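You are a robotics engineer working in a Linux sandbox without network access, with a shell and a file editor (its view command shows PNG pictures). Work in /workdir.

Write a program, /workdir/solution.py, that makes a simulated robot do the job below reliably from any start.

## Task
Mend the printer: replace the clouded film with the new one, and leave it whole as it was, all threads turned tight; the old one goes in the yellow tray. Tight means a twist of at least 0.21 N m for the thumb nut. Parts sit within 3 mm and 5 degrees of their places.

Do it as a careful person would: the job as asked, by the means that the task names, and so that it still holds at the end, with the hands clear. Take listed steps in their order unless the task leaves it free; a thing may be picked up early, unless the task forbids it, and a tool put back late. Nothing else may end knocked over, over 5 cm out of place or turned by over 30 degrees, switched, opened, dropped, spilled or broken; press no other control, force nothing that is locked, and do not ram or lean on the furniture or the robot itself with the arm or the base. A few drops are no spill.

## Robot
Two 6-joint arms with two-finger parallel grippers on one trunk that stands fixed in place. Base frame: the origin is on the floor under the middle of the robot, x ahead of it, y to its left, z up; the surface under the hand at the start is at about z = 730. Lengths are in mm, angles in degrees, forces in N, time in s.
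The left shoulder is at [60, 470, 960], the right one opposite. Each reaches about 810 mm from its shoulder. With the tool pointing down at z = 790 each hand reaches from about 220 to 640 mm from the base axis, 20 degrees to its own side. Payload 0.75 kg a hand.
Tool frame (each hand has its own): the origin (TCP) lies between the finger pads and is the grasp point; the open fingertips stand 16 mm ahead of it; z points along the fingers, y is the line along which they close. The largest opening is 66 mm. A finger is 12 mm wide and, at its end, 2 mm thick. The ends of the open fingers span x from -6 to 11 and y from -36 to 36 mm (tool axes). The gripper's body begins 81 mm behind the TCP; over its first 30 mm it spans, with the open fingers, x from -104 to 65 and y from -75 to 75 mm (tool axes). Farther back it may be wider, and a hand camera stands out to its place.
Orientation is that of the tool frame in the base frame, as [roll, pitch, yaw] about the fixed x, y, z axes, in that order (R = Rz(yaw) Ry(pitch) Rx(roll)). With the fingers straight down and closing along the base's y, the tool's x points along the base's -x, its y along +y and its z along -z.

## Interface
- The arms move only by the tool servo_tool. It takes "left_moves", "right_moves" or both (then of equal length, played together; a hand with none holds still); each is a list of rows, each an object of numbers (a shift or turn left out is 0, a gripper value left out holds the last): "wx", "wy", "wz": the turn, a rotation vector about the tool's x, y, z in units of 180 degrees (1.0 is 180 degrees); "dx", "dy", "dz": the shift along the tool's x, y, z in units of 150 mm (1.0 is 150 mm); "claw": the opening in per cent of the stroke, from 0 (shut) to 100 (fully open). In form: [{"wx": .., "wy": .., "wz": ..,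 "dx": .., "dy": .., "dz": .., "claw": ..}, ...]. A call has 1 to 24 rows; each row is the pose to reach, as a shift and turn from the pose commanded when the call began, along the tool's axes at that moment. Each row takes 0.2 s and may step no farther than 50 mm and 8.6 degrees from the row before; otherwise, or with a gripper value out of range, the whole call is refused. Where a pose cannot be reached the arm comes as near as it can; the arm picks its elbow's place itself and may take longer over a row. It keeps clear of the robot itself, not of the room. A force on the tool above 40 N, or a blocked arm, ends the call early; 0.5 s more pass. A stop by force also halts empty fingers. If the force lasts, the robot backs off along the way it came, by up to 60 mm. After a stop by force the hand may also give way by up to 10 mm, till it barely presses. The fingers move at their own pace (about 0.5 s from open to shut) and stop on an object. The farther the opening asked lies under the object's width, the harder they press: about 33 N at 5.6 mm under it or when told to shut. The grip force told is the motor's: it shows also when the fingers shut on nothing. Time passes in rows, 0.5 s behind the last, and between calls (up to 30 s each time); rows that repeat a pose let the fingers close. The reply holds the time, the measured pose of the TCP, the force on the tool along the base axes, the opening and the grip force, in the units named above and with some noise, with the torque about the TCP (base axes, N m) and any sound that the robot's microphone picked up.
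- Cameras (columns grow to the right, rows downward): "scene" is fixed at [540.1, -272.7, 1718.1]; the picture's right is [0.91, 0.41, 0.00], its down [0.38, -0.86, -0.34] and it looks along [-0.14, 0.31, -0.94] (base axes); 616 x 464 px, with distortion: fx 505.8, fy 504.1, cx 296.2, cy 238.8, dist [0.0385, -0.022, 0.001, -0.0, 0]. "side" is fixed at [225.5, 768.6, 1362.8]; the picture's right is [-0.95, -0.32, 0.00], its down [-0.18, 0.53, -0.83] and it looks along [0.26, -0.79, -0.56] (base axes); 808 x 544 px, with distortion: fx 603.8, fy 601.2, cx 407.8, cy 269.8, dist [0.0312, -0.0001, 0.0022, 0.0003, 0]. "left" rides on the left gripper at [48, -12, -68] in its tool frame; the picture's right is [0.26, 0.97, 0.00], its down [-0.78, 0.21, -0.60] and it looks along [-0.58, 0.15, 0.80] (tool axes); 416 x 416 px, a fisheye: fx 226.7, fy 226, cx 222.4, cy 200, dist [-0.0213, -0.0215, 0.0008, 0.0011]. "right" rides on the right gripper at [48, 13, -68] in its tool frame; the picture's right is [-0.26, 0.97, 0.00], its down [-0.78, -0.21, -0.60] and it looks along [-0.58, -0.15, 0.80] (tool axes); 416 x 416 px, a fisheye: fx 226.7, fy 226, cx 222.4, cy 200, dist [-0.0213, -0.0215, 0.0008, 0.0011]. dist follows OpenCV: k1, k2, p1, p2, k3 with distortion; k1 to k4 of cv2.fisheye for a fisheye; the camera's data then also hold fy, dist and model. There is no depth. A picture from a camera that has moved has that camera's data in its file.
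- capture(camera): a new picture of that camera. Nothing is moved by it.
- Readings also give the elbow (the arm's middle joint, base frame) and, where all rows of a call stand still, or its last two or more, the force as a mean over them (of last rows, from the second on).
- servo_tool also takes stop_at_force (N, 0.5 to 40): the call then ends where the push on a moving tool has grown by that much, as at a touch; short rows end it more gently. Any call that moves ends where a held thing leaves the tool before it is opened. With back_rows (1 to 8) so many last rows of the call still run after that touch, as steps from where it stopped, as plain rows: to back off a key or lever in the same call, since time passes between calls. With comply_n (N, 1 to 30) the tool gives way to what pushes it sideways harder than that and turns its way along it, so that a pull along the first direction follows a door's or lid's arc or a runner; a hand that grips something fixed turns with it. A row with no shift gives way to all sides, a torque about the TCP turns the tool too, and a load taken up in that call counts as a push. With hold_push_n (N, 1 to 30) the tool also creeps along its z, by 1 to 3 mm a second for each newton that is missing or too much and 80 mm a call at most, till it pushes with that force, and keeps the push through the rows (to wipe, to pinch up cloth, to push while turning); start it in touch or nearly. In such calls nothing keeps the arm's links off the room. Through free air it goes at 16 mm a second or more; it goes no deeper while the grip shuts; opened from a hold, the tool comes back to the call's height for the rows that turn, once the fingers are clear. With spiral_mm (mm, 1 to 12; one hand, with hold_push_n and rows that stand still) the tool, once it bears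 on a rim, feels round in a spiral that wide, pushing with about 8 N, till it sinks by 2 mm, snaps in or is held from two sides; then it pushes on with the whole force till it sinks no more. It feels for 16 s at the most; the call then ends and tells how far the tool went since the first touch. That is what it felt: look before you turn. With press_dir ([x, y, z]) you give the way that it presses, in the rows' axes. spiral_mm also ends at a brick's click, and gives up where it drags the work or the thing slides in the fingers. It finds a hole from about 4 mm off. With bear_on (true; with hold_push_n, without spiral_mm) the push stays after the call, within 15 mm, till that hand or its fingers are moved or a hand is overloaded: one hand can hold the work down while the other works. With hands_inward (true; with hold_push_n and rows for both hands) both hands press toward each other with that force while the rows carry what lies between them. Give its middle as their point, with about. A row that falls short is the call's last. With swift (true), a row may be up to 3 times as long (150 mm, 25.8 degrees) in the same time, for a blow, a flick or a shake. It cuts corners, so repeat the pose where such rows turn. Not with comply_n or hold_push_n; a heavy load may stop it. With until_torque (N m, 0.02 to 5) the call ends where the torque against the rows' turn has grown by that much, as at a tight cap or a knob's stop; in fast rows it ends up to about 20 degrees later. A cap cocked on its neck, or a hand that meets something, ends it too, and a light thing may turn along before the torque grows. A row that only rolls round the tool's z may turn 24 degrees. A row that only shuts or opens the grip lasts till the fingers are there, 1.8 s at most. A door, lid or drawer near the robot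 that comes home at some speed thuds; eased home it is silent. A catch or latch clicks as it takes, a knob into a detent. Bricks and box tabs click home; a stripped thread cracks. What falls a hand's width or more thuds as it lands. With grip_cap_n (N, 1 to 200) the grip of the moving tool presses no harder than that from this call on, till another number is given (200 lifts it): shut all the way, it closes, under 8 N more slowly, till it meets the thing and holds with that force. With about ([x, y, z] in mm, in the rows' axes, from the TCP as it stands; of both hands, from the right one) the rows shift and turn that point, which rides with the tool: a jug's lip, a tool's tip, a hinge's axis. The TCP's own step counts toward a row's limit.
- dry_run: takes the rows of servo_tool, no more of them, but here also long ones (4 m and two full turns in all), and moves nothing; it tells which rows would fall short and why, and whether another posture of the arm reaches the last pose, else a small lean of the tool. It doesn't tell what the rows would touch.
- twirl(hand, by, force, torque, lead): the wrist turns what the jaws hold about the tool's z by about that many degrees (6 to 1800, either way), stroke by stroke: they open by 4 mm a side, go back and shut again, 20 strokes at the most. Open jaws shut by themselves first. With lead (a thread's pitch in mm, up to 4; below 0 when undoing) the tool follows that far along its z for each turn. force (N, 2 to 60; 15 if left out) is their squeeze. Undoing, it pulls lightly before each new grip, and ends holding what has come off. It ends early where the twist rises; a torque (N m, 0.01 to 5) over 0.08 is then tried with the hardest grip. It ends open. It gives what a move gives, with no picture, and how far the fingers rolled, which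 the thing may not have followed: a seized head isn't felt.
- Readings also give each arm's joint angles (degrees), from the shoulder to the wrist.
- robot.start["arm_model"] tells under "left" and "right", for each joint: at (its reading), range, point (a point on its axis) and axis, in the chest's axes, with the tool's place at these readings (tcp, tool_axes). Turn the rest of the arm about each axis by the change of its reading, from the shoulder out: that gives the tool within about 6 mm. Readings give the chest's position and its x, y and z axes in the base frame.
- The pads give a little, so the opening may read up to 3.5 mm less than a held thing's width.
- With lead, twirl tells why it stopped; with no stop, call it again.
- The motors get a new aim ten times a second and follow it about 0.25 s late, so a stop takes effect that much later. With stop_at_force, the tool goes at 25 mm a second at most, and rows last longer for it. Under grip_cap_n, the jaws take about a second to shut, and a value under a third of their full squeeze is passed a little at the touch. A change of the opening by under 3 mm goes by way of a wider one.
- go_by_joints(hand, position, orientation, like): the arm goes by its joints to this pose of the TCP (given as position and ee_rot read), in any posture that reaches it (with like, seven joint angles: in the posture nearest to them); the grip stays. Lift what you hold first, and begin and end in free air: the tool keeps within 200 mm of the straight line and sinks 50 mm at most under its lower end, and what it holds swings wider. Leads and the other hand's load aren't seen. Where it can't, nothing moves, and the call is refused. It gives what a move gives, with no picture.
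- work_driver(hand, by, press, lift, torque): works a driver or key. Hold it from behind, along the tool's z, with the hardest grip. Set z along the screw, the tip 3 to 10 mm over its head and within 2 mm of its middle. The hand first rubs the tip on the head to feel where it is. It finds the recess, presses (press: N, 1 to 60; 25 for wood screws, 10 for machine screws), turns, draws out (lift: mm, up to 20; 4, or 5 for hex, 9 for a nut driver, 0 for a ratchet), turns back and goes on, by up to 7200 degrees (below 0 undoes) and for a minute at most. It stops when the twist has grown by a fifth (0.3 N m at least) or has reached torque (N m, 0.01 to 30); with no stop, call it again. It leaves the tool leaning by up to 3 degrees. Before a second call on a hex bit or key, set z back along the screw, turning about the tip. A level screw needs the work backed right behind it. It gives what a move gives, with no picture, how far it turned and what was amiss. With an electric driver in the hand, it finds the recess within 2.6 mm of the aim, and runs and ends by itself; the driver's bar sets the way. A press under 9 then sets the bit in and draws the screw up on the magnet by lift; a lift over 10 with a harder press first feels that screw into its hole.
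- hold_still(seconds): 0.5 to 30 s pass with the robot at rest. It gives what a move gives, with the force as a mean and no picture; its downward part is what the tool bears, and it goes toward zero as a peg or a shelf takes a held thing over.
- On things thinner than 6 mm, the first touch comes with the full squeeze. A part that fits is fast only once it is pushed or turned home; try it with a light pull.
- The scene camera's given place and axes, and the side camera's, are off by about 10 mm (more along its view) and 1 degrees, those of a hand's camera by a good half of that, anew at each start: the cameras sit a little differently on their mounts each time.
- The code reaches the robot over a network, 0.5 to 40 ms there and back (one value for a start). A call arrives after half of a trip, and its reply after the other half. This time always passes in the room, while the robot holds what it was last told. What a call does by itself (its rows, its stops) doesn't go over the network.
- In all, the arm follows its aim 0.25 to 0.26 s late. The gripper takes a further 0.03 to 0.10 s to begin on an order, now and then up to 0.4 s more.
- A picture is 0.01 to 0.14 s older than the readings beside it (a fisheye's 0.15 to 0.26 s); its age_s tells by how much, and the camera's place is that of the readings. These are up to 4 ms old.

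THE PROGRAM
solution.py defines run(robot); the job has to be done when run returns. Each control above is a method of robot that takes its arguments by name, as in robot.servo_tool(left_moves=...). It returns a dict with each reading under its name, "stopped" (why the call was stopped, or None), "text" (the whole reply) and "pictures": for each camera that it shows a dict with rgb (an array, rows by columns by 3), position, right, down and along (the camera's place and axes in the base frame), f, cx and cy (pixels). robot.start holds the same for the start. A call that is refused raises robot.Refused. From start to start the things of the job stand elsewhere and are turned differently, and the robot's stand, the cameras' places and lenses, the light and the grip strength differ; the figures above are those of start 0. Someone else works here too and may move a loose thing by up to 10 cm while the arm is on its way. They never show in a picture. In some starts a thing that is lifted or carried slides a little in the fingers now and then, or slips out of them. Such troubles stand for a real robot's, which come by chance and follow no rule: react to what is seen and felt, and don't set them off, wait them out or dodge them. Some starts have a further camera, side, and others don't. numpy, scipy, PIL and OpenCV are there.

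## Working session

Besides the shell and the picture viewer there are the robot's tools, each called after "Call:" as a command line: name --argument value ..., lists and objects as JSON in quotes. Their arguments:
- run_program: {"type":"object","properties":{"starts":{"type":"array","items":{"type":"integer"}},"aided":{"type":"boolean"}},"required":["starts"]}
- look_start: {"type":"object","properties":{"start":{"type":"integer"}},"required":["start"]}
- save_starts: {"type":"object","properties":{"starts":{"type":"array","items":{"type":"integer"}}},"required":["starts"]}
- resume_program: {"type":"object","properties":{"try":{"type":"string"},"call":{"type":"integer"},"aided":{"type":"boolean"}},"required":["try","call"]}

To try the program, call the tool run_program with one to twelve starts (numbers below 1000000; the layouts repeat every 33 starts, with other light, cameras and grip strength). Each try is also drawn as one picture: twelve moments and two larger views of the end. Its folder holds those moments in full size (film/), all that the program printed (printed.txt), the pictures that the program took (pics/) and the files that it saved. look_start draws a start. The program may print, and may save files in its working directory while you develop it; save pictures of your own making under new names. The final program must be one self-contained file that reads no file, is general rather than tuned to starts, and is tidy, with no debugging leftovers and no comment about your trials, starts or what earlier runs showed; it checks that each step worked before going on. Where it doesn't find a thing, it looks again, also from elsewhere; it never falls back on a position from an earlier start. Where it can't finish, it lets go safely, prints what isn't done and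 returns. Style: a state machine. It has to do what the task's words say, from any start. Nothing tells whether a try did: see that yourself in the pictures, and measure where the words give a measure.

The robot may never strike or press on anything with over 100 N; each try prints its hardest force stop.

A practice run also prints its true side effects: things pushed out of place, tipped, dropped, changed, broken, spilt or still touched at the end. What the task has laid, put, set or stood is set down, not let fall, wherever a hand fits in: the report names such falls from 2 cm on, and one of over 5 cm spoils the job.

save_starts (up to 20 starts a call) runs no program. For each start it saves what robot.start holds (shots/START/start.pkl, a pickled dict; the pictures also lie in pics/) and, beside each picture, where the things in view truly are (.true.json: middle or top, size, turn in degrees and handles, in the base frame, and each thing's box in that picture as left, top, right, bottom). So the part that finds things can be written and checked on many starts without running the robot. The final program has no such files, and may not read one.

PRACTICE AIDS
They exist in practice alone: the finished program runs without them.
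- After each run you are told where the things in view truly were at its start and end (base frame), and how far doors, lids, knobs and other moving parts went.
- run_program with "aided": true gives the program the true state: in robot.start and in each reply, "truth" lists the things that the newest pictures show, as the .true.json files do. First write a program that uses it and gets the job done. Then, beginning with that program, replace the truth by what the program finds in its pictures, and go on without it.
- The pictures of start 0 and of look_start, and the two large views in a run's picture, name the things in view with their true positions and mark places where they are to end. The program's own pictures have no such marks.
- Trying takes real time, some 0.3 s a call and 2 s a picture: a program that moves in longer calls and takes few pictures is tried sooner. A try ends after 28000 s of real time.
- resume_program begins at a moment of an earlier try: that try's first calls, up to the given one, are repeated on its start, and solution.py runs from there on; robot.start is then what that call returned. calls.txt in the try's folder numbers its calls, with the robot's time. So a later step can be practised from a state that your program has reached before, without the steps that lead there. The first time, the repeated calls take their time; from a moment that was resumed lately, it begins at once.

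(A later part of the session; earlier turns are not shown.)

Call:
resume_program --try "runs/039_start216" --call 227

```text
start 216: the program ran to its end; ended at 754 s after 281 calls; force stops 0; side effects: none; picture: runs/045_start216/film.png
truly, at the start (base frame, mm): new film middle [405.0, -123.0, 740.0], turned 142.0 degrees; vat frame middle [383.0, 75.0, 809.0], turned -90.0 degrees; thumb nut middle [383.0, 161.0, 832.0], turned -90.0 degrees; thumb nut middle [383.0, -11.0, 832.0], turned -90.0 degrees; clouded film middle [373.0, 75.0, 800.0], turned -90.0 degrees; yellow tray top [355.0, 325.0, 734.0], turned -90.0 degrees; small printer middle [405.0, 75.0, 837.0], turned -90.0 degrees; yellow tray middle [355.0, 325.0, 742.0], turned -90.0 degrees
truly, at the end (base frame, mm): new film middle [373.0, 76.0, 800.0], turned -90.0 degrees; vat frame middle [384.0, 76.0, 809.0], turned -90.0 degrees; thumb nut middle [382.0, 161.0, 832.0], turned -173.0 degrees; thumb nut middle [383.0, -11.0, 832.0], turned 56.0 degrees; clouded film middle [359.0, 321.0, 744.0], turned 0.0 degrees; yellow tray top [355.0, 325.0, 734.0], turned -90.0 degrees; deckhouse middle [410.0, -498.0, 747.0], turned -95.0 degrees; ballast block middle [330.0, -525.0, 739.0], turned -82.0 degrees; magnet tin middle [405.0, 610.0, 738.0], turned -98.0 degrees; towing winch middle [500.0, -535.0, 744.0], turned -80.0 degrees; towing bollard middle [495.0, -455.0, 743.0], turned -98.0 degrees; printed van middle [285.0, 615.0, 739.0], turned 10.0 degrees; yellow tray middle [355.0, 325.0, 742.0], turned -90.0 degrees; brown parts box right back ear middle [417.0, 716.0, 731.0], turned to 0.0 degrees (shut 90.0, open 0.0); brown parts box right side middle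 [333.0, 716.0, 731.0], turned to 0.0 degrees (shut 90.0, open 0.0); vat film leaflet middle [701.0, 342.0, 863.0], turned -84.0 degrees
truly, parts that move: brown parts box right side turns from 90 (shut) to 0 (open) degrees: 0 at the start, 0 to 0 on the way, 0 at the end; brown parts box right back ear turns from 90 (shut) to 0 (open) degrees: 0 at the start, 0 to 0 on the way, 0 at the end; brown parts box right front ear turns from 90 (shut) to 0 (open) degrees: -0 at the start, -0 to -0 on the way, -0 at the end; brown parts box right lid wing turns from 90 (shut) to 0 (open) degrees: 0 at the start, 0 to 0 on the way, 0 at the end
The new film is in, both thumb nuts are tight, and the clouded film lies in the tray.
```

View /workdir/runs/045_start216/film.png

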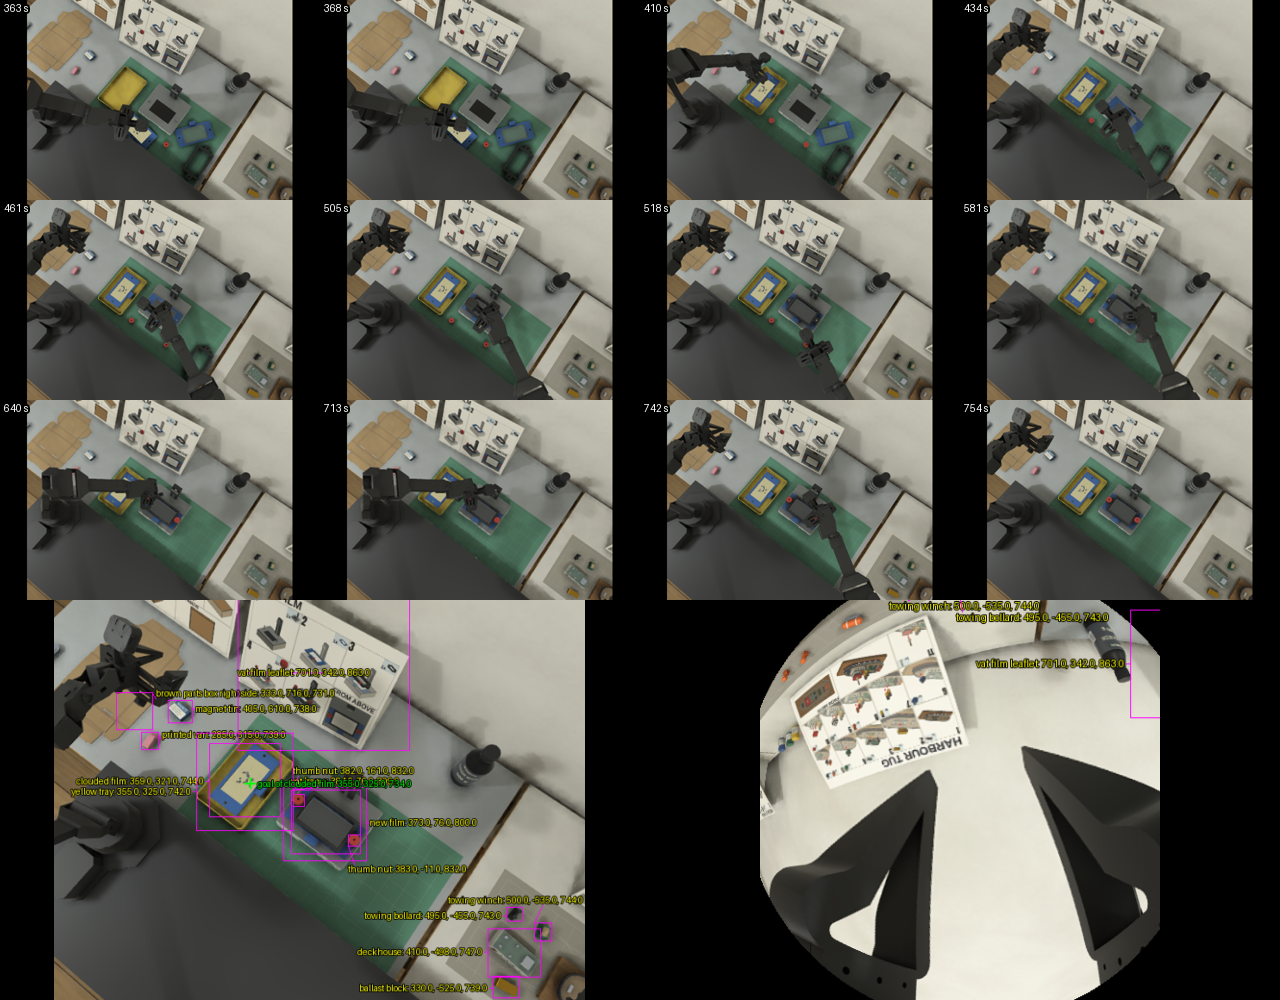

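```bash
cd /workdir && python3 final.py | grep -v "in top"; grep -nE "LOG|trace|DBG|checkpoint|pickle|open\(" solution.py; wc -l solution.py; cp solution.py old/final_b.py; sed -n 1,140p solution.py
```

```text
unused globals ['run']
unused methods []
unused attrs set()
unused in propose {'score'}
long [] lines 1878 trailing []
1878 solution.py
"""Replace the film of a resin printer's vat.

The robot unscrews both thumb nuts, lifts off the frame, lays the clouded film in the yellow tray, fits the new
film and the frame over the studs, and screws both nuts on tight.

Things are found by matching their shapes to the edges in the pictures, and every picture of the printer also
corrects the arms' readings. Job, at the end of this file, is the state machine: it picks each step from where
the parts have last been seen, so a part that was moved or has slipped is looked for and taken up again.
"""
from collections import Counter, namedtuple
from contextlib import suppress
from functools import lru_cache
from itertools import chain, product

import cv2
import numpy as np
from scipy.spatial.transform import Rotation

# ---------------------------------------------------------------------------
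# Poses (4 x 4 matrices, mm and degrees)
# ---------------------------------------------------------------------------


def pose(rotation, position):
    T = np.eye(4)
    T[:3, :3], T[:3, 3] = rotation, position
    return T


def inv(T):
    return pose(T[:3, :3].T, -T[:3, :3].T @ T[:3, 3])


def apply(T, points):
    return np.asarray(points, float) @ T[:3, :3].T + T[:3, 3]


def twist(x):
    """The pose for a shift x[:3] and a rotation vector x[3:]."""
    return pose(cv2.Rodrigues(np.radians(np.array(x[3:], float)))[0], x[:3])


def untwist(T):
    return np.r_[T[:3, 3], Rotation.from_matrix(T[:3, :3]).as_rotvec(degrees=True)]


def shift(x=0.0, y=0.0, z=0.0):
    return pose(np.eye(3), (x, y, z))


def turn_y(angle):
    return twist([0, 0, 0, 0, angle, 0])


def turn_z(angle):
    return twist([0, 0, 0, 0, 0, angle])


def wrap(angle):
    return (angle + 180) % 360 - 180


def norm(v):
    return np.linalg.norm(v, axis=-1)


def leaned(lean):
    return twist(np.r_[0, 0, 0, lean])


def tilt_of(T):
    return np.degrees(np.arccos(np.clip(T[2, 2], -1, 1)))


def yaw_of(T):
    return np.degrees(np.arctan2(T[1, 0] - T[0, 1], T[0, 0] + T[1, 1]))


def levelled(T, z=None):
    return shift(T[0, 3], T[1, 3], T[2, 3] if z is None else z) @ turn_z(yaw_of(T))


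def slopes(function, size, step=0.01):
    """The Jacobian at zero of a function of a vector."""
    at_zero = function(np.zeros(size))
    return np.array([function(d) - at_zero for d in np.eye(size) * step]).T / step


def block(xs, ys, zs):
    return np.array([(x, y, z) for x in xs for y in ys for z in zs], float)


DOWN = turn_y(180)

# ---------------------------------------------------------------------------
# Arm kinematics
# ---------------------------------------------------------------------------

UPPER_ARM, UPPER_BEND, FOREARM, HAND = 305.85, 11.23, 300.0, 199.7
JOINT_LOW = np.array([-170, -100, 24, -150, 12, -171])
JOINT_HIGH = np.array([170, 66, 172, 150, 122, 171])


def joint_margin(q):
    return min((q - JOINT_LOW).min(), (JOINT_HIGH - q).min())


class Chain:
    """Waist, shoulder, elbow and a three-joint wrist."""

    def __init__(self, shoulder, sense):
        self.shoulder, self.sense = np.array(shoulder, float), sense

    def forward(self, q):
        s = self.sense
        return (shift(*self.shoulder) @ turn_z(s * q[0]) @ turn_y(q[1] + UPPER_BEND) @ shift(z=UPPER_ARM)
                @ turn_y(q[2] - UPPER_BEND) @ shift(z=FOREARM)
                @ turn_z(s * q[3]) @ turn_y(q[4]) @ turn_z(s * q[5]) @ shift(z=HAND))

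    def inverse(self, T):
        x, y, z = T[:3, 3] - HAND * T[:3, 2] - self.shoulder
        cosine = (x * x + y * y + z * z - UPPER_ARM ** 2 - FOREARM ** 2) / (2 * UPPER_ARM * FOREARM)
        elbow = np.arccos(np.clip(cosine, -1, 1))
        upper = (np.arctan2(np.hypot(x, y), z)
                 - np.arctan2(FOREARM * np.sin(elbow), UPPER_ARM + FOREARM * np.cos(elbow)))
        waist, upper, elbow = np.degrees([np.arctan2(y, x), upper, elbow])
        R = (turn_z(waist) @ turn_y(upper + elbow))[:3, :3].T @ T[:3, :3]
        a, b, c = np.degrees([np.arctan2(R[1, 2], R[0, 2]), np.arccos(np.clip(R[2, 2], -1, 1)),
                              np.arctan2(R[2, 1], -R[2, 0])])
        s = self.sense
        return np.array([s * waist, upper - UPPER_BEND, elbow + UPPER_BEND, s * a, b, s * c])


# ---------------------------------------------------------------------------
# Shapes of the things. The printer's frame has its origin on the deck midway
# between the studs, x toward the tower and y along the studs; each part has
# its origin in the middle of its underside and the same axes when mounted.
# ---------------------------------------------------------------------------

OTHER, RED, BLUE, BLACK, CREAM, STEEL, WHITE, GREEN, YELLOW, HOLE, UNSURE = range(11)
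```

Call:
run_program --starts '[712,713,714,715,716,717,718,719,720,721,722,723]'

```text
start 712: the program ran to its end; ended at 627 s after 432 calls; force stops 0; side effects: none; picture: runs/046_start712/film.png
truly, at the start (base frame, mm): new film middle [332.0, -214.0, 740.0], turned 11.0 degrees; vat frame middle [383.0, -25.0, 809.0], turned -90.0 degrees; thumb nut middle [383.0, 61.0, 832.0], turned -90.0 degrees; thumb nut middle [383.0, -111.0, 832.0], turned -90.0 degrees; clouded film middle [373.0, -25.0, 800.0], turned -90.0 degrees; yellow tray top [355.0, 225.0, 734.0], turned -90.0 degrees; yellow tray middle [355.0, 225.0, 742.0], turned -90.0 degrees; small printer middle [405.0, -25.0, 837.0], turned -90.0 degrees; vat film leaflet middle [680.0, 272.0, 863.0], turned -91.0 degrees
truly, at the end (base frame, mm): new film middle [373.0, -24.0, 800.0], turned -91.0 degrees; vat frame middle [383.0, -26.0, 809.0], turned -90.0 degrees; thumb nut middle [383.0, 61.0, 832.0], turned -28.0 degrees; thumb nut middle [383.0, -111.0, 832.0], turned 78.0 degrees; clouded film middle [357.0, 226.0, 744.0], turned 0.0 degrees; yellow tray top [355.0, 225.0, 734.0], turned -90.0 degrees; magnet tin middle [405.0, 510.0, 738.0], turned -98.0 degrees; deckhouse middle [410.0, -598.0, 747.0], turned -95.0 degrees; printed van middle [285.0, 515.0, 739.0], turned 10.0 degrees; towing bollard middle [495.0, -555.0, 743.0], turned -98.0 degrees; brown parts box right back ear middle [417.0, 616.0, 731.0], turned to 0.0 degrees (shut 90.0, open 0.0); brown parts box right side middle [333.0, 616.0, 731.0], turned to 0.0 degrees (shut 90.0, open 0.0); ballast block middle [330.0, -625.0, 739.0], turned -82.0 degrees; towing winch middle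 [500.0, -635.0, 744.0], turned -80.0 degrees; brown parts box right lid wing middle [499.0, 627.0, 731.0], turned to 0.0 degrees (shut 90.0, open 0.0); brown parts box right front ear middle [247.0, 616.0, 731.0], turned to -0.0 degrees (shut 90.0, open 0.0)
truly, parts that move: brown parts box right back ear turns from 90 (shut) to 0 (open) degrees: 0 at the start, 0 to 0 on the way, 0 at the end; brown parts box right side turns from 90 (shut) to 0 (open) degrees: 0 at the start, 0 to 0 on the way, 0 at the end; brown parts box right lid wing turns from 90 (shut) to 0 (open) degrees: 0 at the start, 0 to 0 on the way, 0 at the end; brown parts box right front ear turns from 90 (shut) to 0 (open) degrees: -0 at the start, -0 to -0 on the way, -0 at the end; brown parts box back wall turns from 90 (shut) to 0 (open) degrees: -0 at the start, -0 to -0 on the way, -0 at the end; brown parts box lid turns from 90 (shut) to 0 (open) degrees: -0 at the start, -0 to -0 on the way, -0 at the end; brown parts box front wall turns from 90 (shut) to 0 (open) degrees: -0 at the start, -0 to -0 on the way, -0 at the end
pick: the right thumb nut has moved
pick: the right thumb nut has moved
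The new film is in, both thumb nuts are tight, and the clouded film lies in the tray.

start 713: the program ran to its end; ended at 694 s after 478 calls; force stops 0; side effects: none; picture: runs/046_start713/film.png
truly, at the start (base frame, mm): new film middle [474.0, -210.0, 740.0], turned -9.0 degrees; vat frame middle [433.0, -25.0, 809.0], turned -90.0 degrees; thumb nut middle [433.0, 61.0, 832.0], turned -90.0 degrees; thumb nut middle [433.0, -111.0, 832.0], turned -90.0 degrees; clouded film middle [423.0, -25.0, 800.0], turned -90.0 degrees; yellow tray top [405.0, 225.0, 734.0], turned -90.0 degrees; yellow tray middle [405.0, 225.0, 742.0], turned -90.0 degrees; small printer middle [455.0, -25.0, 837.0], turned -90.0 degrees; vat film leaflet middle [703.0, 113.0, 863.0], turned -100.0 degrees
truly, at the end (base frame, mm): new film middle [422.0, -24.0, 800.0], turned -90.0 degrees; vat frame middle [432.0, -25.0, 809.0], turned -90.0 degrees; thumb nut middle [432.0, 61.0, 832.0], turned -176.0 degrees; thumb nut middle [432.0, -111.0, 832.0], turned 60.0 degrees; clouded film middle [414.0, 226.0, 744.0], turned 0.0 degrees; yellow tray top [405.0, 225.0, 734.0], turned -90.0 degrees; magnet tin middle [455.0, 510.0, 738.0], turned -98.0 degrees; printed van middle [335.0, 515.0, 739.0], turned 10.0 degrees; deckhouse middle [460.0, -598.0, 747.0], turned -95.0 degrees; ballast block middle [380.0, -625.0, 739.0], turned -82.0 degrees; brown parts box right side middle [383.0, 616.0, 731.0], turned to 0.0 degrees (shut 90.0, open 0.0); brown parts box right back ear middle [467.0, 616.0, 731.0], turned to 0.0 degrees (shut 90.0, open 0.0); towing bollard middle [545.0, -555.0, 743.0], turned -98.0 degrees; brown parts box right front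 ear middle [296.0, 616.0, 731.0], turned to -0.0 degrees (shut 90.0, open 0.0); towing winch middle [550.0, -635.0, 744.0], turned -80.0 degrees; brown parts box right lid wing middle [549.0, 627.0, 731.0], turned to 0.0 degrees (shut 90.0, open 0.0)
truly, parts that move: brown parts box right side turns from 90 (shut) to 0 (open) degrees: 0 at the start, 0 to 0 on the way, 0 at the end; brown parts box right back ear turns from 90 (shut) to 0 (open) degrees: 0 at the start, 0 to 0 on the way, 0 at the end; brown parts box right front ear turns from 90 (shut) to 0 (open) degrees: -0 at the start, -0 to -0 on the way, -0 at the end; brown parts box right lid wing turns from 90 (shut) to 0 (open) degrees: 0 at the start, 0 to 0 on the way, 0 at the end; brown parts box back wall turns from 90 (shut) to 0 (open) degrees: -0 at the start, -0 to -0 on the way, -0 at the end; brown parts box front wall turns from 90 (shut) to 0 (open) degrees: -0 at the start, -0 to -0 on the way, -0 at the end
The new film is in, both thumb nuts are tight, and the clouded film lies in the tray.

start 714: the program ran to its end; ended at 644 s after 433 calls; force stops 0; side effects: none; picture: runs/046_start714/film.png
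truly, at the start (base frame, mm): new film middle [513.0, -184.0, 740.0], turned -31.0 degrees; vat frame middle [433.0, 25.0, 809.0], turned -90.0 degrees; thumb nut middle [433.0, 111.0, 832.0], turned -90.0 degrees; thumb nut middle [433.0, -61.0, 832.0], turned -90.0 degrees; clouded film middle [423.0, 25.0, 800.0], turned -90.0 degrees; yellow tray top [405.0, 275.0, 734.0], turned -90.0 degrees; small printer middle [455.0, 25.0, 837.0], turned -90.0 degrees; yellow tray middle [405.0, 275.0, 742.0], turned -90.0 degrees; vat film leaflet middle [688.0, 186.0, 863.0], turned -96.0 degrees
truly, at the end (base frame, mm): new film middle [422.0, 26.0, 800.0], turned -89.0 degrees; vat frame middle [432.0, 26.0, 809.0], turned -90.0 degrees; thumb nut middle [432.0, 111.0, 832.0], turned -143.0 degrees; thumb nut middle [433.0, -61.0, 832.0], turned 78.0 degrees; clouded film middle [409.0, 277.0, 744.0], turned 0.0 degrees; yellow tray top [405.0, 275.0, 734.0], turned -90.0 degrees; deckhouse middle [460.0, -548.0, 747.0], turned -95.0 degrees; printed van middle [335.0, 565.0, 739.0], turned 10.0 degrees; magnet tin middle [455.0, 560.0, 738.0], turned -98.0 degrees; ballast block middle [380.0, -575.0, 739.0], turned -82.0 degrees; towing bollard middle [545.0, -505.0, 743.0], turned -98.0 degrees; brown parts box right side middle [383.0, 666.0, 731.0], turned to 0.0 degrees (shut 90.0, open 0.0); towing winch middle [550.0, -585.0, 744.0], turned -80.0 degrees; brown parts box right back ear middle [467.0, 666.0, 731.0], turned to 0.0 degrees (shut 90.0, open 0.0); brown parts box right front ear middle [297.0, 666.0, 731.0], turned to -0.0 degrees (shut 90.0, open 0.0); yellow tray middle [405.0, 275.0, 742.0], turned -90.0 degrees
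truly, parts that move: brown parts box right side turns from 90 (shut) to 0 (open) degrees: 0 at the start, 0 to 0 on the way, 0 at the end; brown parts box right back ear turns from 90 (shut) to 0 (open) degrees: 0 at the start, 0 to 0 on the way, 0 at the end; brown parts box right front ear turns from 90 (shut) to 0 (open) degrees: -0 at the start, -0 to -0 on the way, -0 at the end; brown parts box right lid wing turns from 90 (shut) to 0 (open) degrees: 0 at the start, 0 to 0 on the way, 0 at the end; brown parts box back wall turns from 90 (shut) to 0 (open) degrees: -0 at the start, -0 to -0 on the way, -0 at the end
The new film is in, both thumb nuts are tight, and the clouded film lies in the tray.

start 715: the program ran to its end; ended at 633 s after 437 calls; force stops 0; side effects: none; picture: runs/046_start715/film.png
truly, at the start (base frame, mm): new film middle [434.0, -384.0, 740.0], turned 104.0 degrees; vat frame middle [383.0, -75.0, 809.0], turned -90.0 degrees; thumb nut middle [383.0, 11.0, 832.0], turned -90.0 degrees; thumb nut middle [383.0, -161.0, 832.0], turned -90.0 degrees; clouded film middle [373.0, -75.0, 800.0], turned -90.0 degrees; yellow tray top [355.0, 175.0, 734.0], turned -90.0 degrees; small printer middle [405.0, -75.0, 837.0], turned -90.0 degrees; yellow tray middle [355.0, 175.0, 742.0], turned -90.0 degrees; sealed resin bottle middle [740.0, -300.0, 822.0], turned -98.0 degrees; vat film leaflet middle [694.0, 91.0, 863.0], turned -95.0 degrees; towing bollard middle [495.0, -605.0, 743.0], turned -98.0 degrees
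truly, at the end (base frame, mm): new film middle [373.0, -74.0, 800.0], turned -90.0 degrees; vat frame middle [384.0, -74.0, 809.0], turned -90.0 degrees; thumb nut middle [383.0, 11.0, 832.0], turned 32.0 degrees; thumb nut middle [383.0, -161.0, 832.0], turned 42.0 degrees; clouded film middle [356.0, 170.0, 744.0], turned -180.0 degrees; yellow tray top [355.0, 175.0, 734.0], turned -90.0 degrees; magnet tin middle [405.0, 460.0, 738.0], turned -98.0 degrees; brown parts box right back ear middle [417.0, 566.0, 731.0], turned to 0.0 degrees (shut 90.0, open 0.0); brown parts box right side middle [333.0, 566.0, 731.0], turned to 0.0 degrees (shut 90.0, open 0.0); printed van middle [285.0, 465.0, 739.0], turned 10.0 degrees; deckhouse middle [410.0, -648.0, 747.0], turned -95.0 degrees; towing bollard middle [495.0, -605.0, 743.0], turned -98.0 degrees; brown parts box right lid wing middle [499.0, 577.0, 731.0], turned to 0.0 degrees (shut 90.0, open 0.0); brown parts box right front ear middle [247.0, 566.0, 731.0], turned to -0.0 degrees (shut 90.0, open 0.0); brown parts box back wall middle [418.0, 670.0, 731.0], turned to -0.0 degrees (shut 90.0, open 0.0); ballast block middle [330.0, -675.0, 739.0], turned -82.0 degrees
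truly, parts that move: brown parts box right back ear turns from 90 (shut) to 0 (open) degrees: 0 at the start, 0 to 0 on the way, 0 at the end; brown parts box right side turns from 90 (shut) to 0 (open) degrees: 0 at the start, 0 to 0 on the way, 0 at the end; brown parts box right lid wing turns from 90 (shut) to 0 (open) degrees: 0 at the start, 0 to 0 on the way, 0 at the end; brown parts box right front ear turns from 90 (shut) to 0 (open) degrees: -0 at the start, -0 to -0 on the way, -0 at the end; brown parts box back wall turns from 90 (shut) to 0 (open) degrees: -0 at the start, -0 to -0 on the way, -0 at the end; brown parts box lid turns from 90 (shut) to 0 (open) degrees: -0 at the start, -0 to -0 on the way, -0 at the end; brown parts box lid flap turns from 90 (shut) to 0 (open) degrees: 0 at the start, 0 to 0 on the way, 0 at the end
The new film is in, both thumb nuts are tight, and the clouded film lies in the tray.

start 716: the program ran to its end; ended at 682 s after 457 calls; force stops 0; side effects: none; picture: runs/046_start716/film.png
truly, at the start (base frame, mm): new film middle [472.0, -255.0, 740.0], turned -130.0 degrees; vat frame middle [383.0, -25.0, 809.0], turned -90.0 degrees; thumb nut middle [383.0, 61.0, 832.0], turned -90.0 degrees; thumb nut middle [383.0, -111.0, 832.0], turned -90.0 degrees; clouded film middle [373.0, -25.0, 800.0], turned -90.0 degrees; yellow tray top [355.0, 225.0, 734.0], turned -90.0 degrees; small printer middle [405.0, -25.0, 837.0], turned -90.0 degrees; yellow tray middle [355.0, 225.0, 742.0], turned -90.0 degrees; vat film leaflet middle [648.0, 248.0, 863.0], turned -83.0 degrees
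truly, at the end (base frame, mm): new film middle [372.0, -25.0, 800.0], turned -90.0 degrees; vat frame middle [382.0, -25.0, 809.0], turned -90.0 degrees; thumb nut middle [383.0, 61.0, 832.0], turned -117.0 degrees; thumb nut middle [383.0, -111.0, 832.0], turned 45.0 degrees; clouded film middle [363.0, 227.0, 744.0], turned 0.0 degrees; yellow tray top [355.0, 225.0, 734.0], turned -90.0 degrees; magnet tin middle [405.0, 510.0, 738.0], turned -98.0 degrees; deckhouse middle [410.0, -598.0, 747.0], turned -95.0 degrees; printed van middle [285.0, 515.0, 739.0], turned 10.0 degrees; towing bollard middle [495.0, -555.0, 743.0], turned -98.0 degrees; brown parts box right back ear middle [417.0, 616.0, 731.0], turned to 0.0 degrees (shut 90.0, open 0.0); brown parts box right side middle [333.0, 616.0, 731.0], turned to 0.0 degrees (shut 90.0, open 0.0); ballast block middle [330.0, -625.0, 739.0], turned -82.0 degrees; towing winch middle [500.0, -635.0, 744.0], turned -80.0 degrees; brown parts box right lid wing middle [499.0, 627.0, 731.0], turned to 0.0 degrees (shut 90.0, open 0.0); brown parts box right front ear middle [246.0, 616.0, 731.0], turned to -0.0 degrees (shut 90.0, open 0.0)
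truly, parts that move: brown parts box right back ear turns from 90 (shut) to 0 (open) degrees: 0 at the start, 0 to 0 on the way, 0 at the end; brown parts box right side turns from 90 (shut) to 0 (open) degrees: 0 at the start, 0 to 0 on the way, 0 at the end; brown parts box right lid wing turns from 90 (shut) to 0 (open) degrees: 0 at the start, 0 to 0 on the way, 0 at the end; brown parts box right front ear turns from 90 (shut) to 0 (open) degrees: -0 at the start, -0 to -0 on the way, -0 at the end; brown parts box back wall turns from 90 (shut) to 0 (open) degrees: -0 at the start, -0 to -0 on the way, -0 at the end; brown parts box lid turns from 90 (shut) to 0 (open) degrees: -0 at the start, -0 to -0 on the way, -0 at the end
pick: the left thumb nut has moved
The new film is in, both thumb nuts are tight, and the clouded film lies in the tray.

start 717: the program ran to its end; ended at 936 s after 657 calls; force stops 0; side effects: none; picture: runs/046_start717/film.png
truly, at the start (base frame, mm): new film middle [555.0, -188.0, 740.0], turned -65.0 degrees; vat frame middle [483.0, 75.0, 809.0], turned -90.0 degrees; thumb nut middle [483.0, 161.0, 832.0], turned -90.0 degrees; thumb nut middle [483.0, -11.0, 832.0], turned -90.0 degrees; clouded film middle [473.0, 75.0, 800.0], turned -90.0 degrees; yellow tray top [455.0, 325.0, 734.0], turned -90.0 degrees; small printer middle [505.0, 75.0, 837.0], turned -90.0 degrees; yellow tray middle [455.0, 325.0, 742.0], turned -90.0 degrees
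truly, at the end (base frame, mm): new film middle [472.0, 75.0, 800.0], turned -90.0 degrees; vat frame middle [482.0, 74.0, 809.0], turned -90.0 degrees; thumb nut middle [482.0, 161.0, 832.0], turned -104.0 degrees; thumb nut middle [482.0, -11.0, 832.0], turned -66.0 degrees; clouded film middle [460.0, 328.0, 744.0], turned 0.0 degrees; yellow tray top [455.0, 325.0, 734.0], turned -90.0 degrees; ballast block middle [430.0, -525.0, 739.0], turned -82.0 degrees; deckhouse middle [510.0, -498.0, 747.0], turned -95.0 degrees; printed van middle [385.0, 615.0, 739.0], turned 10.0 degrees; magnet tin middle [505.0, 610.0, 738.0], turned -98.0 degrees; yellow tray middle [455.0, 325.0, 742.0], turned -90.0 degrees; towing winch middle [600.0, -535.0, 744.0], turned -80.0 degrees; towing bollard middle [595.0, -455.0, 743.0], turned -98.0 degrees; brown parts box right side middle [433.0, 716.0, 731.0], turned to 0.0 degrees (shut 90.0, open 0.0); brown parts box right front ear middle [346.0, 716.0, 731.0], turned to -0.0 degrees (shut 90.0, open 0.0); brown parts box right back ear middle [517.0, 716.0, 731.0], turned to 0.0 degrees (shut 90.0, open 0.0)
truly, parts that move: brown parts box right side turns from 90 (shut) to 0 (open) degrees: 0 at the start, 0 to 0 on the way, 0 at the end; brown parts box right front ear turns from 90 (shut) to 0 (open) degrees: -0 at the start, -0 to -0 on the way, -0 at the end; brown parts box right back ear turns from 90 (shut) to 0 (open) degrees: 0 at the start, 0 to 0 on the way, 0 at the end
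pick: the frame has moved
The new film is in, both thumb nuts are tight, and the clouded film lies in the tray.

start 718: the program ran to its end; ended at 642 s after 430 calls; force stops 0; side effects: none; picture: runs/046_start718/film.png
truly, at the start (base frame, mm): new film middle [375.0, -249.0, 740.0], turned -165.0 degrees; vat frame middle [383.0, 25.0, 809.0], turned -90.0 degrees; thumb nut middle [383.0, 111.0, 832.0], turned -90.0 degrees; thumb nut middle [383.0, -61.0, 832.0], turned -90.0 degrees; clouded film middle [373.0, 25.0, 800.0], turned -90.0 degrees; yellow tray top [355.0, 275.0, 734.0], turned -90.0 degrees; yellow tray middle [355.0, 275.0, 742.0], turned -90.0 degrees; small printer middle [405.0, 25.0, 837.0], turned -90.0 degrees; vat film leaflet middle [640.0, 211.0, 863.0], turned -90.0 degrees
truly, at the end (base frame, mm): new film middle [373.0, 25.0, 800.0], turned -90.0 degrees; vat frame middle [383.0, 24.0, 809.0], turned -90.0 degrees; thumb nut middle [383.0, 111.0, 832.0], turned 11.0 degrees; thumb nut middle [383.0, -61.0, 832.0], turned 82.0 degrees; clouded film middle [359.0, 278.0, 744.0], turned 0.0 degrees; yellow tray top [355.0, 275.0, 734.0], turned -90.0 degrees; deckhouse middle [410.0, -548.0, 747.0], turned -95.0 degrees; magnet tin middle [405.0, 560.0, 738.0], turned -98.0 degrees; towing bollard middle [495.0, -505.0, 743.0], turned -98.0 degrees; ballast block middle [330.0, -575.0, 739.0], turned -82.0 degrees; towing winch middle [500.0, -585.0, 744.0], turned -80.0 degrees; printed van middle [285.0, 565.0, 739.0], turned 10.0 degrees; brown parts box right back ear middle [417.0, 666.0, 731.0], turned to 0.0 degrees (shut 90.0, open 0.0); brown parts box right side middle [333.0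, 666.0, 731.0], turned to 0.0 degrees (shut 90.0, open 0.0); brown parts box right lid wing middle [499.0, 677.0, 731.0], turned to 0.0 degrees (shut 90.0, open 0.0); brown parts box right front ear middle [247.0, 666.0, 731.0], turned to -0.0 degrees (shut 90.0, open 0.0)
truly, parts that move: brown parts box right back ear turns from 90 (shut) to 0 (open) degrees: 0 at the start, 0 to 0 on the way, 0 at the end; brown parts box right side turns from 90 (shut) to 0 (open) degrees: 0 at the start, 0 to 0 on the way, 0 at the end; brown parts box right lid wing turns from 90 (shut) to 0 (open) degrees: 0 at the start, 0 to 0 on the way, 0 at the end; brown parts box right front ear turns from 90 (shut) to 0 (open) degrees: -0 at the start, -0 to -0 on the way, -0 at the end; brown parts box back wall turns from 90 (shut) to 0 (open) degrees: -0 at the start, -0 to -0 on the way, -0 at the end
The new film is in, both thumb nuts are tight, and the clouded film lies in the tray.

start 719: the program ran to its end; ended at 865 s after 578 calls; force stops 2, the hardest at 40 N; side effects: none; picture: runs/046_start719/film.png
truly, at the start (base frame, mm): new film middle [509.0, -315.0, 740.0], turned 146.0 degrees; vat frame middle [433.0, -75.0, 809.0], turned -90.0 degrees; thumb nut middle [433.0, 11.0, 832.0], turned -90.0 degrees; thumb nut middle [433.0, -161.0, 832.0], turned -90.0 degrees; clouded film middle [423.0, -75.0, 800.0], turned -90.0 degrees; yellow tray top [405.0, 175.0, 734.0], turned -90.0 degrees; small printer middle [455.0, -75.0, 837.0], turned -90.0 degrees; yellow tray middle [405.0, 175.0, 742.0], turned -90.0 degrees
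truly, at the end (base frame, mm): new film middle [425.0, -73.0, 800.0], turned -91.0 degrees; vat frame middle [436.0, -73.0, 809.0], turned -91.0 degrees; thumb nut middle [437.0, 14.0, 832.0], turned 28.0 degrees; thumb nut middle [433.0, -158.0, 832.0], turned -141.0 degrees; clouded film middle [409.0, 171.0, 744.0], turned -180.0 degrees; yellow tray top [405.0, 175.0, 734.0], turned -90.0 degrees; magnet tin middle [455.0, 460.0, 738.0], turned -98.0 degrees; printed van middle [335.0, 465.0, 739.0], turned 10.0 degrees; brown parts box right side middle [383.0, 566.0, 731.0], turned to 0.0 degrees (shut 90.0, open 0.0); brown parts box right back ear middle [467.0, 566.0, 731.0], turned to 0.0 degrees (shut 90.0, open 0.0); brown parts box right front ear middle [297.0, 566.0, 731.0], turned to -0.0 degrees (shut 90.0, open 0.0); deckhouse middle [460.0, -648.0, 747.0], turned -95.0 degrees; towing bollard middle [545.0, -605.0, 743.0], turned -98.0 degrees; ballast block middle [380.0, -675.0, 739.0], turned -82.0 degrees; brown parts box right lid wing middle [549.0, 577.0, 731.0], turned to 0.0 degrees (shut 90.0, open 0.0); brown parts box middle [383.0, 670.0, 731.0], turned -90.0 degrees
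truly, parts that move: brown parts box right side turns from 90 (shut) to 0 (open) degrees: 0 at the start, 0 to 0 on the way, 0 at the end; brown parts box right back ear turns from 90 (shut) to 0 (open) degrees: 0 at the start, 0 to 0 on the way, 0 at the end; brown parts box right front ear turns from 90 (shut) to 0 (open) degrees: -0 at the start, -0 to -0 on the way, -0 at the end; brown parts box right lid wing turns from 90 (shut) to 0 (open) degrees: 0 at the start, 0 to 0 on the way, 0 at the end; brown parts box back wall turns from 90 (shut) to 0 (open) degrees: -0 at the start, -0 to -0 on the way, -0 at the end; brown parts box front wall turns from 90 (shut) to 0 (open) degrees: -0 at the start, -0 to -0 on the way, -0 at the end
unscrew: stopped in row 1 (left hand): the force on the tool passed its limit at 40 N (the readings are from after the stop); the commanded pose is now the measured one
pick: the new film has moved
screw_on: stopped in row 11 (left hand): the force on the tool passed its limit at 40 N (the readings are from after the stop); the commanded pose is now the measured one
The new film is in, both thumb nuts are tight, and the clouded film lies in the tray.

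start 720: the program ran to its end; ended at 946 s after 655 calls; force stops 1, the hardest at 40 N; side effects: none; picture: runs/046_start720/film.png
truly, at the start (base frame, mm): new film middle [505.0, -257.0, 740.0], turned -176.0 degrees; vat frame middle [483.0, -75.0, 809.0], turned -90.0 degrees; thumb nut middle [483.0, 11.0, 832.0], turned -90.0 degrees; thumb nut middle [483.0, -161.0, 832.0], turned -90.0 degrees; clouded film middle [473.0, -75.0, 800.0], turned -90.0 degrees; yellow tray top [455.0, 175.0, 734.0], turned -90.0 degrees; yellow tray middle [455.0, 175.0, 742.0], turned -90.0 degrees; small printer middle [505.0, -75.0, 837.0], turned -90.0 degrees
truly, at the end (base frame, mm): new film middle [479.0, -75.0, 800.0], turned -92.0 degrees; vat frame middle [489.0, -76.0, 809.0], turned -92.0 degrees; thumb nut middle [492.0, 10.0, 832.0], turned 76.0 degrees; thumb nut middle [486.0, -162.0, 832.0], turned 32.0 degrees; clouded film middle [457.0, 175.0, 744.0], turned 0.0 degrees; yellow tray top [455.0, 175.0, 734.0], turned -90.0 degrees; printed van middle [385.0, 465.0, 739.0], turned 10.0 degrees; brown parts box right side middle [433.0, 566.0, 731.0], turned to 0.0 degrees (shut 90.0, open 0.0); magnet tin middle [505.0, 460.0, 738.0], turned -98.0 degrees; brown parts box right front ear middle [346.0, 566.0, 731.0], turned to -0.0 degrees (shut 90.0, open 0.0); brown parts box right back ear middle [517.0, 566.0, 731.0], turned to 0.0 degrees (shut 90.0, open 0.0); deckhouse middle [510.0, -648.0, 747.0], turned -95.0 degrees; ballast block middle [430.0, -675.0, 739.0], turned -82.0 degrees; brown parts box middle [433.0, 670.0, 731.0], turned -90.0 degrees; brown parts box front wall middle [349.0, 670.0, 731.0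], turned to -0.0 degrees (shut 90.0, open 0.0); brown parts box wall top middle [323.0, 670.0, 731.0], turned to -0.0 degrees (shut 90.0, open 0.0)
truly, parts that move: brown parts box right side turns from 90 (shut) to 0 (open) degrees: 0 at the start, 0 to 0 on the way, 0 at the end; brown parts box right front ear turns from 90 (shut) to 0 (open) degrees: -0 at the start, -0 to -0 on the way, -0 at the end; brown parts box right back ear turns from 90 (shut) to 0 (open) degrees: 0 at the start, 0 to 0 on the way, 0 at the end; brown parts box front wall turns from 90 (shut) to 0 (open) degrees: -0 at the start, -0 to -0 on the way, -0 at the end; brown parts box wall top turns from 90 (shut) to 0 (open) degrees: -0 at the start, -0 to -0 on the way, -0 at the end; brown parts box inner wall turns from 90 (shut) to 0 (open) degrees: 0 at the start, 0 to 0 on the way, 0 at the end; brown parts box back wall turns from 90 (shut) to 0 (open) degrees: -0 at the start, -0 to -0 on the way, -0 at the end
pick: the frame has moved
screw_on: stopped in row 9 (left hand): the force on the tool passed its limit at 40 N (the readings are from after the stop); the commanded pose is now the measured one
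The new film is in, both thumb nuts are tight, and the clouded film lies in the tray.

start 721: the program ran to its end; ended at 668 s after 437 calls; force stops 0; side effects: none; picture: runs/046_start721/film.png
truly, at the start (base frame, mm): new film middle [450.0, -334.0, 740.0], turned 170.0 degrees; vat frame middle [383.0, -75.0, 809.0], turned -90.0 degrees; thumb nut middle [383.0, 11.0, 832.0], turned -90.0 degrees; thumb nut middle [383.0, -161.0, 832.0], turned -90.0 degrees; clouded film middle [373.0, -75.0, 800.0], turned -90.0 degrees; yellow tray top [355.0, 175.0, 734.0], turned -90.0 degrees; small printer middle [405.0, -75.0, 837.0], turned -90.0 degrees; yellow tray middle [355.0, 175.0, 742.0], turned -90.0 degrees; vat film leaflet middle [699.0, 174.0, 863.0], turned -90.0 degrees
truly, at the end (base frame, mm): new film middle [374.0, -74.0, 800.0], turned -90.0 degrees; vat frame middle [384.0, -74.0, 809.0], turned -90.0 degrees; thumb nut middle [383.0, 11.0, 832.0], turned 5.0 degrees; thumb nut middle [383.0, -161.0, 832.0], turned 41.0 degrees; clouded film middle [358.0, 167.0, 744.0], turned 180.0 degrees; yellow tray top [355.0, 175.0, 734.0], turned -90.0 degrees; magnet tin middle [405.0, 460.0, 738.0], turned -98.0 degrees; brown parts box right back ear middle [417.0, 566.0, 731.0], turned to 0.0 degrees (shut 90.0, open 0.0); brown parts box right side middle [333.0, 566.0, 731.0], turned to 0.0 degrees (shut 90.0, open 0.0); printed van middle [285.0, 465.0, 739.0], turned 10.0 degrees; brown parts box right lid wing middle [499.0, 577.0, 731.0], turned to 0.0 degrees (shut 90.0, open 0.0); deckhouse middle [410.0, -648.0, 747.0], turned -95.0 degrees; towing bollard middle [495.0, -605.0, 743.0], turned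 -98.0 degrees; brown parts box right front ear middle [247.0, 566.0, 731.0], turned to -0.0 degrees (shut 90.0, open 0.0); brown parts box back wall middle [418.0, 670.0, 731.0], turned to -0.0 degrees (shut 90.0, open 0.0); ballast block middle [330.0, -675.0, 739.0], turned -82.0 degrees
truly, parts that move: brown parts box right back ear turns from 90 (shut) to 0 (open) degrees: 0 at the start, 0 to 0 on the way, 0 at the end; brown parts box right side turns from 90 (shut) to 0 (open) degrees: 0 at the start, 0 to 0 on the way, 0 at the end; brown parts box right lid wing turns from 90 (shut) to 0 (open) degrees: 0 at the start, 0 to 0 on the way, 0 at the end; brown parts box right front ear turns from 90 (shut) to 0 (open) degrees: -0 at the start, -0 to -0 on the way, -0 at the end; brown parts box back wall turns from 90 (shut) to 0 (open) degrees: -0 at the start, -0 to -0 on the way, -0 at the end; brown parts box lid turns from 90 (shut) to 0 (open) degrees: -0 at the start, -0 to -0 on the way, -0 at the end
The new film is in, both thumb nuts are tight, and the clouded film lies in the tray.

start 722: the program ran to its end; ended at 897 s after 600 calls; force stops 0; side effects: none; picture: runs/046_start722/film.png
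truly, at the start (base frame, mm): new film middle [371.0, -154.0, 740.0], turned -82.0 degrees; vat frame middle [433.0, 75.0, 809.0], turned -90.0 degrees; thumb nut middle [433.0, 161.0, 832.0], turned -90.0 degrees; thumb nut middle [433.0, -11.0, 832.0], turned -90.0 degrees; clouded film middle [423.0, 75.0, 800.0], turned -90.0 degrees; yellow tray top [405.0, 325.0, 734.0], turned -90.0 degrees; yellow tray middle [405.0, 325.0, 742.0], turned -90.0 degrees; small printer middle [455.0, 75.0, 837.0], turned -90.0 degrees; vat film leaflet middle [679.0, 220.0, 863.0], turned -92.0 degrees; magnet tin middle [455.0, 610.0, 738.0], turned -98.0 degrees; printed van middle [335.0, 615.0, 739.0], turned 10.0 degrees
truly, at the end (base frame, mm): new film middle [422.0, 76.0, 800.0], turned -91.0 degrees; vat frame middle [431.0, 74.0, 809.0], turned -90.0 degrees; thumb nut middle [432.0, 161.0, 832.0], turned -161.0 degrees; thumb nut middle [431.0, -11.0, 832.0], turned 67.0 degrees; clouded film middle [409.0, 327.0, 744.0], turned 1.0 degrees; yellow tray top [405.0, 325.0, 734.0], turned -90.0 degrees; deckhouse middle [460.0, -498.0, 747.0], turned -95.0 degrees; ballast block middle [380.0, -525.0, 739.0], turned -82.0 degrees; magnet tin middle [455.0, 610.0, 738.0], turned -98.0 degrees; printed van middle [335.0, 615.0, 739.0], turned 10.0 degrees; towing winch middle [550.0, -535.0, 744.0], turned -80.0 degrees; towing bollard middle [545.0, -455.0, 743.0], turned -98.0 degrees; yellow tray middle [405.0, 325.0, 742.0], turned -90.0 degrees; brown parts box right side middle [383.0, 716.0, 731.0], turned to 0.0 degrees (shut 90.0, open 0.0); brown parts box right back ear middle [467.0, 716.0, 731.0], turned to 0.0 degrees (shut 90.0, open 0.0); brown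 parts box right lid wing middle [549.0, 727.0, 731.0], turned to 0.0 degrees (shut 90.0, open 0.0)
truly, parts that move: brown parts box right side turns from 90 (shut) to 0 (open) degrees: 0 at the start, 0 to 0 on the way, 0 at the end; brown parts box right back ear turns from 90 (shut) to 0 (open) degrees: 0 at the start, 0 to 0 on the way, 0 at the end; brown parts box right front ear turns from 90 (shut) to 0 (open) degrees: -0 at the start, -0 to -0 on the way, -0 at the end; brown parts box right lid wing turns from 90 (shut) to 0 (open) degrees: 0 at the start, 0 to 0 on the way, 0 at the end
The new film is in, both thumb nuts are tight, and the clouded film lies in the tray.

start 723: the program ran to its end; ended at 633 s after 418 calls; force stops 0; side effects: none; picture: runs/046_start723/film.png
truly, at the start (base frame, mm): new film middle [388.0, -182.0, 740.0], turned 156.0 degrees; vat frame middle [383.0, 75.0, 809.0], turned -90.0 degrees; thumb nut middle [383.0, 161.0, 832.0], turned -90.0 degrees; thumb nut middle [383.0, -11.0, 832.0], turned -90.0 degrees; clouded film middle [373.0, 75.0, 800.0], turned -90.0 degrees; yellow tray top [355.0, 325.0, 734.0], turned -90.0 degrees; small printer middle [405.0, 75.0, 837.0], turned -90.0 degrees; yellow tray middle [355.0, 325.0, 742.0], turned -90.0 degrees
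truly, at the end (base frame, mm): new film middle [372.0, 76.0, 800.0], turned -90.0 degrees; vat frame middle [383.0, 75.0, 809.0], turned -90.0 degrees; thumb nut middle [383.0, 161.0, 832.0], turned -19.0 degrees; thumb nut middle [383.0, -11.0, 832.0], turned 84.0 degrees; clouded film middle [358.0, 329.0, 744.0], turned 0.0 degrees; yellow tray top [355.0, 325.0, 734.0], turned -90.0 degrees; deckhouse middle [410.0, -498.0, 747.0], turned -95.0 degrees; ballast block middle [330.0, -525.0, 739.0], turned -82.0 degrees; towing winch middle [500.0, -535.0, 744.0], turned -80.0 degrees; towing bollard middle [495.0, -455.0, 743.0], turned -98.0 degrees; magnet tin middle [405.0, 610.0, 738.0], turned -98.0 degrees; printed van middle [285.0, 615.0, 739.0], turned 10.0 degrees; yellow tray middle [355.0, 325.0, 742.0], turned -90.0 degrees; brown parts box right back ear middle [417.0, 716.0, 731.0], turned to 0.0 degrees (shut 90.0, open 0.0); brown parts box right side middle [333.0, 716.0, 731.0], turned to 0.0 degrees (shut 90.0, open 0.0); brown parts box right lid wing middle [499.0, 727.0, 731.0], turned to 0.0 degrees (shut 90.0, open 0.0)
truly, parts that move: brown parts box right back ear turns from 90 (shut) to 0 (open) degrees: 0 at the start, 0 to 0 on the way, 0 at the end; brown parts box right side turns from 90 (shut) to 0 (open) degrees: 0 at the start, 0 to 0 on the way, 0 at the end; brown parts box right lid wing turns from 90 (shut) to 0 (open) degrees: 0 at the start, 0 to 0 on the way, 0 at the end; brown parts box right front ear turns from 90 (shut) to 0 (open) degrees: -0 at the start, -0 to -0 on the way, -0 at the end
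The new film is in, both thumb nuts are tight, and the clouded film lies in the tray.
```

```bash
cd /workdir; ls runs/046_start720 | head; grep -n -i "stop" runs/046_start720/calls.txt | head; head -5 runs/046_start720/calls.txt | cut -c1-400; grep -n -i "stop" runs/046_start719/calls.txt | cut -c1-300| head
```

```text
calls.txt
film
film.png
pics
printed.txt
solution.py
1 3.0 s servo_tool
2 3.8 s go_by_joints
3 4.7 s servo_tool
4 4.7 s capture
5 5.9 s servo_tool
```

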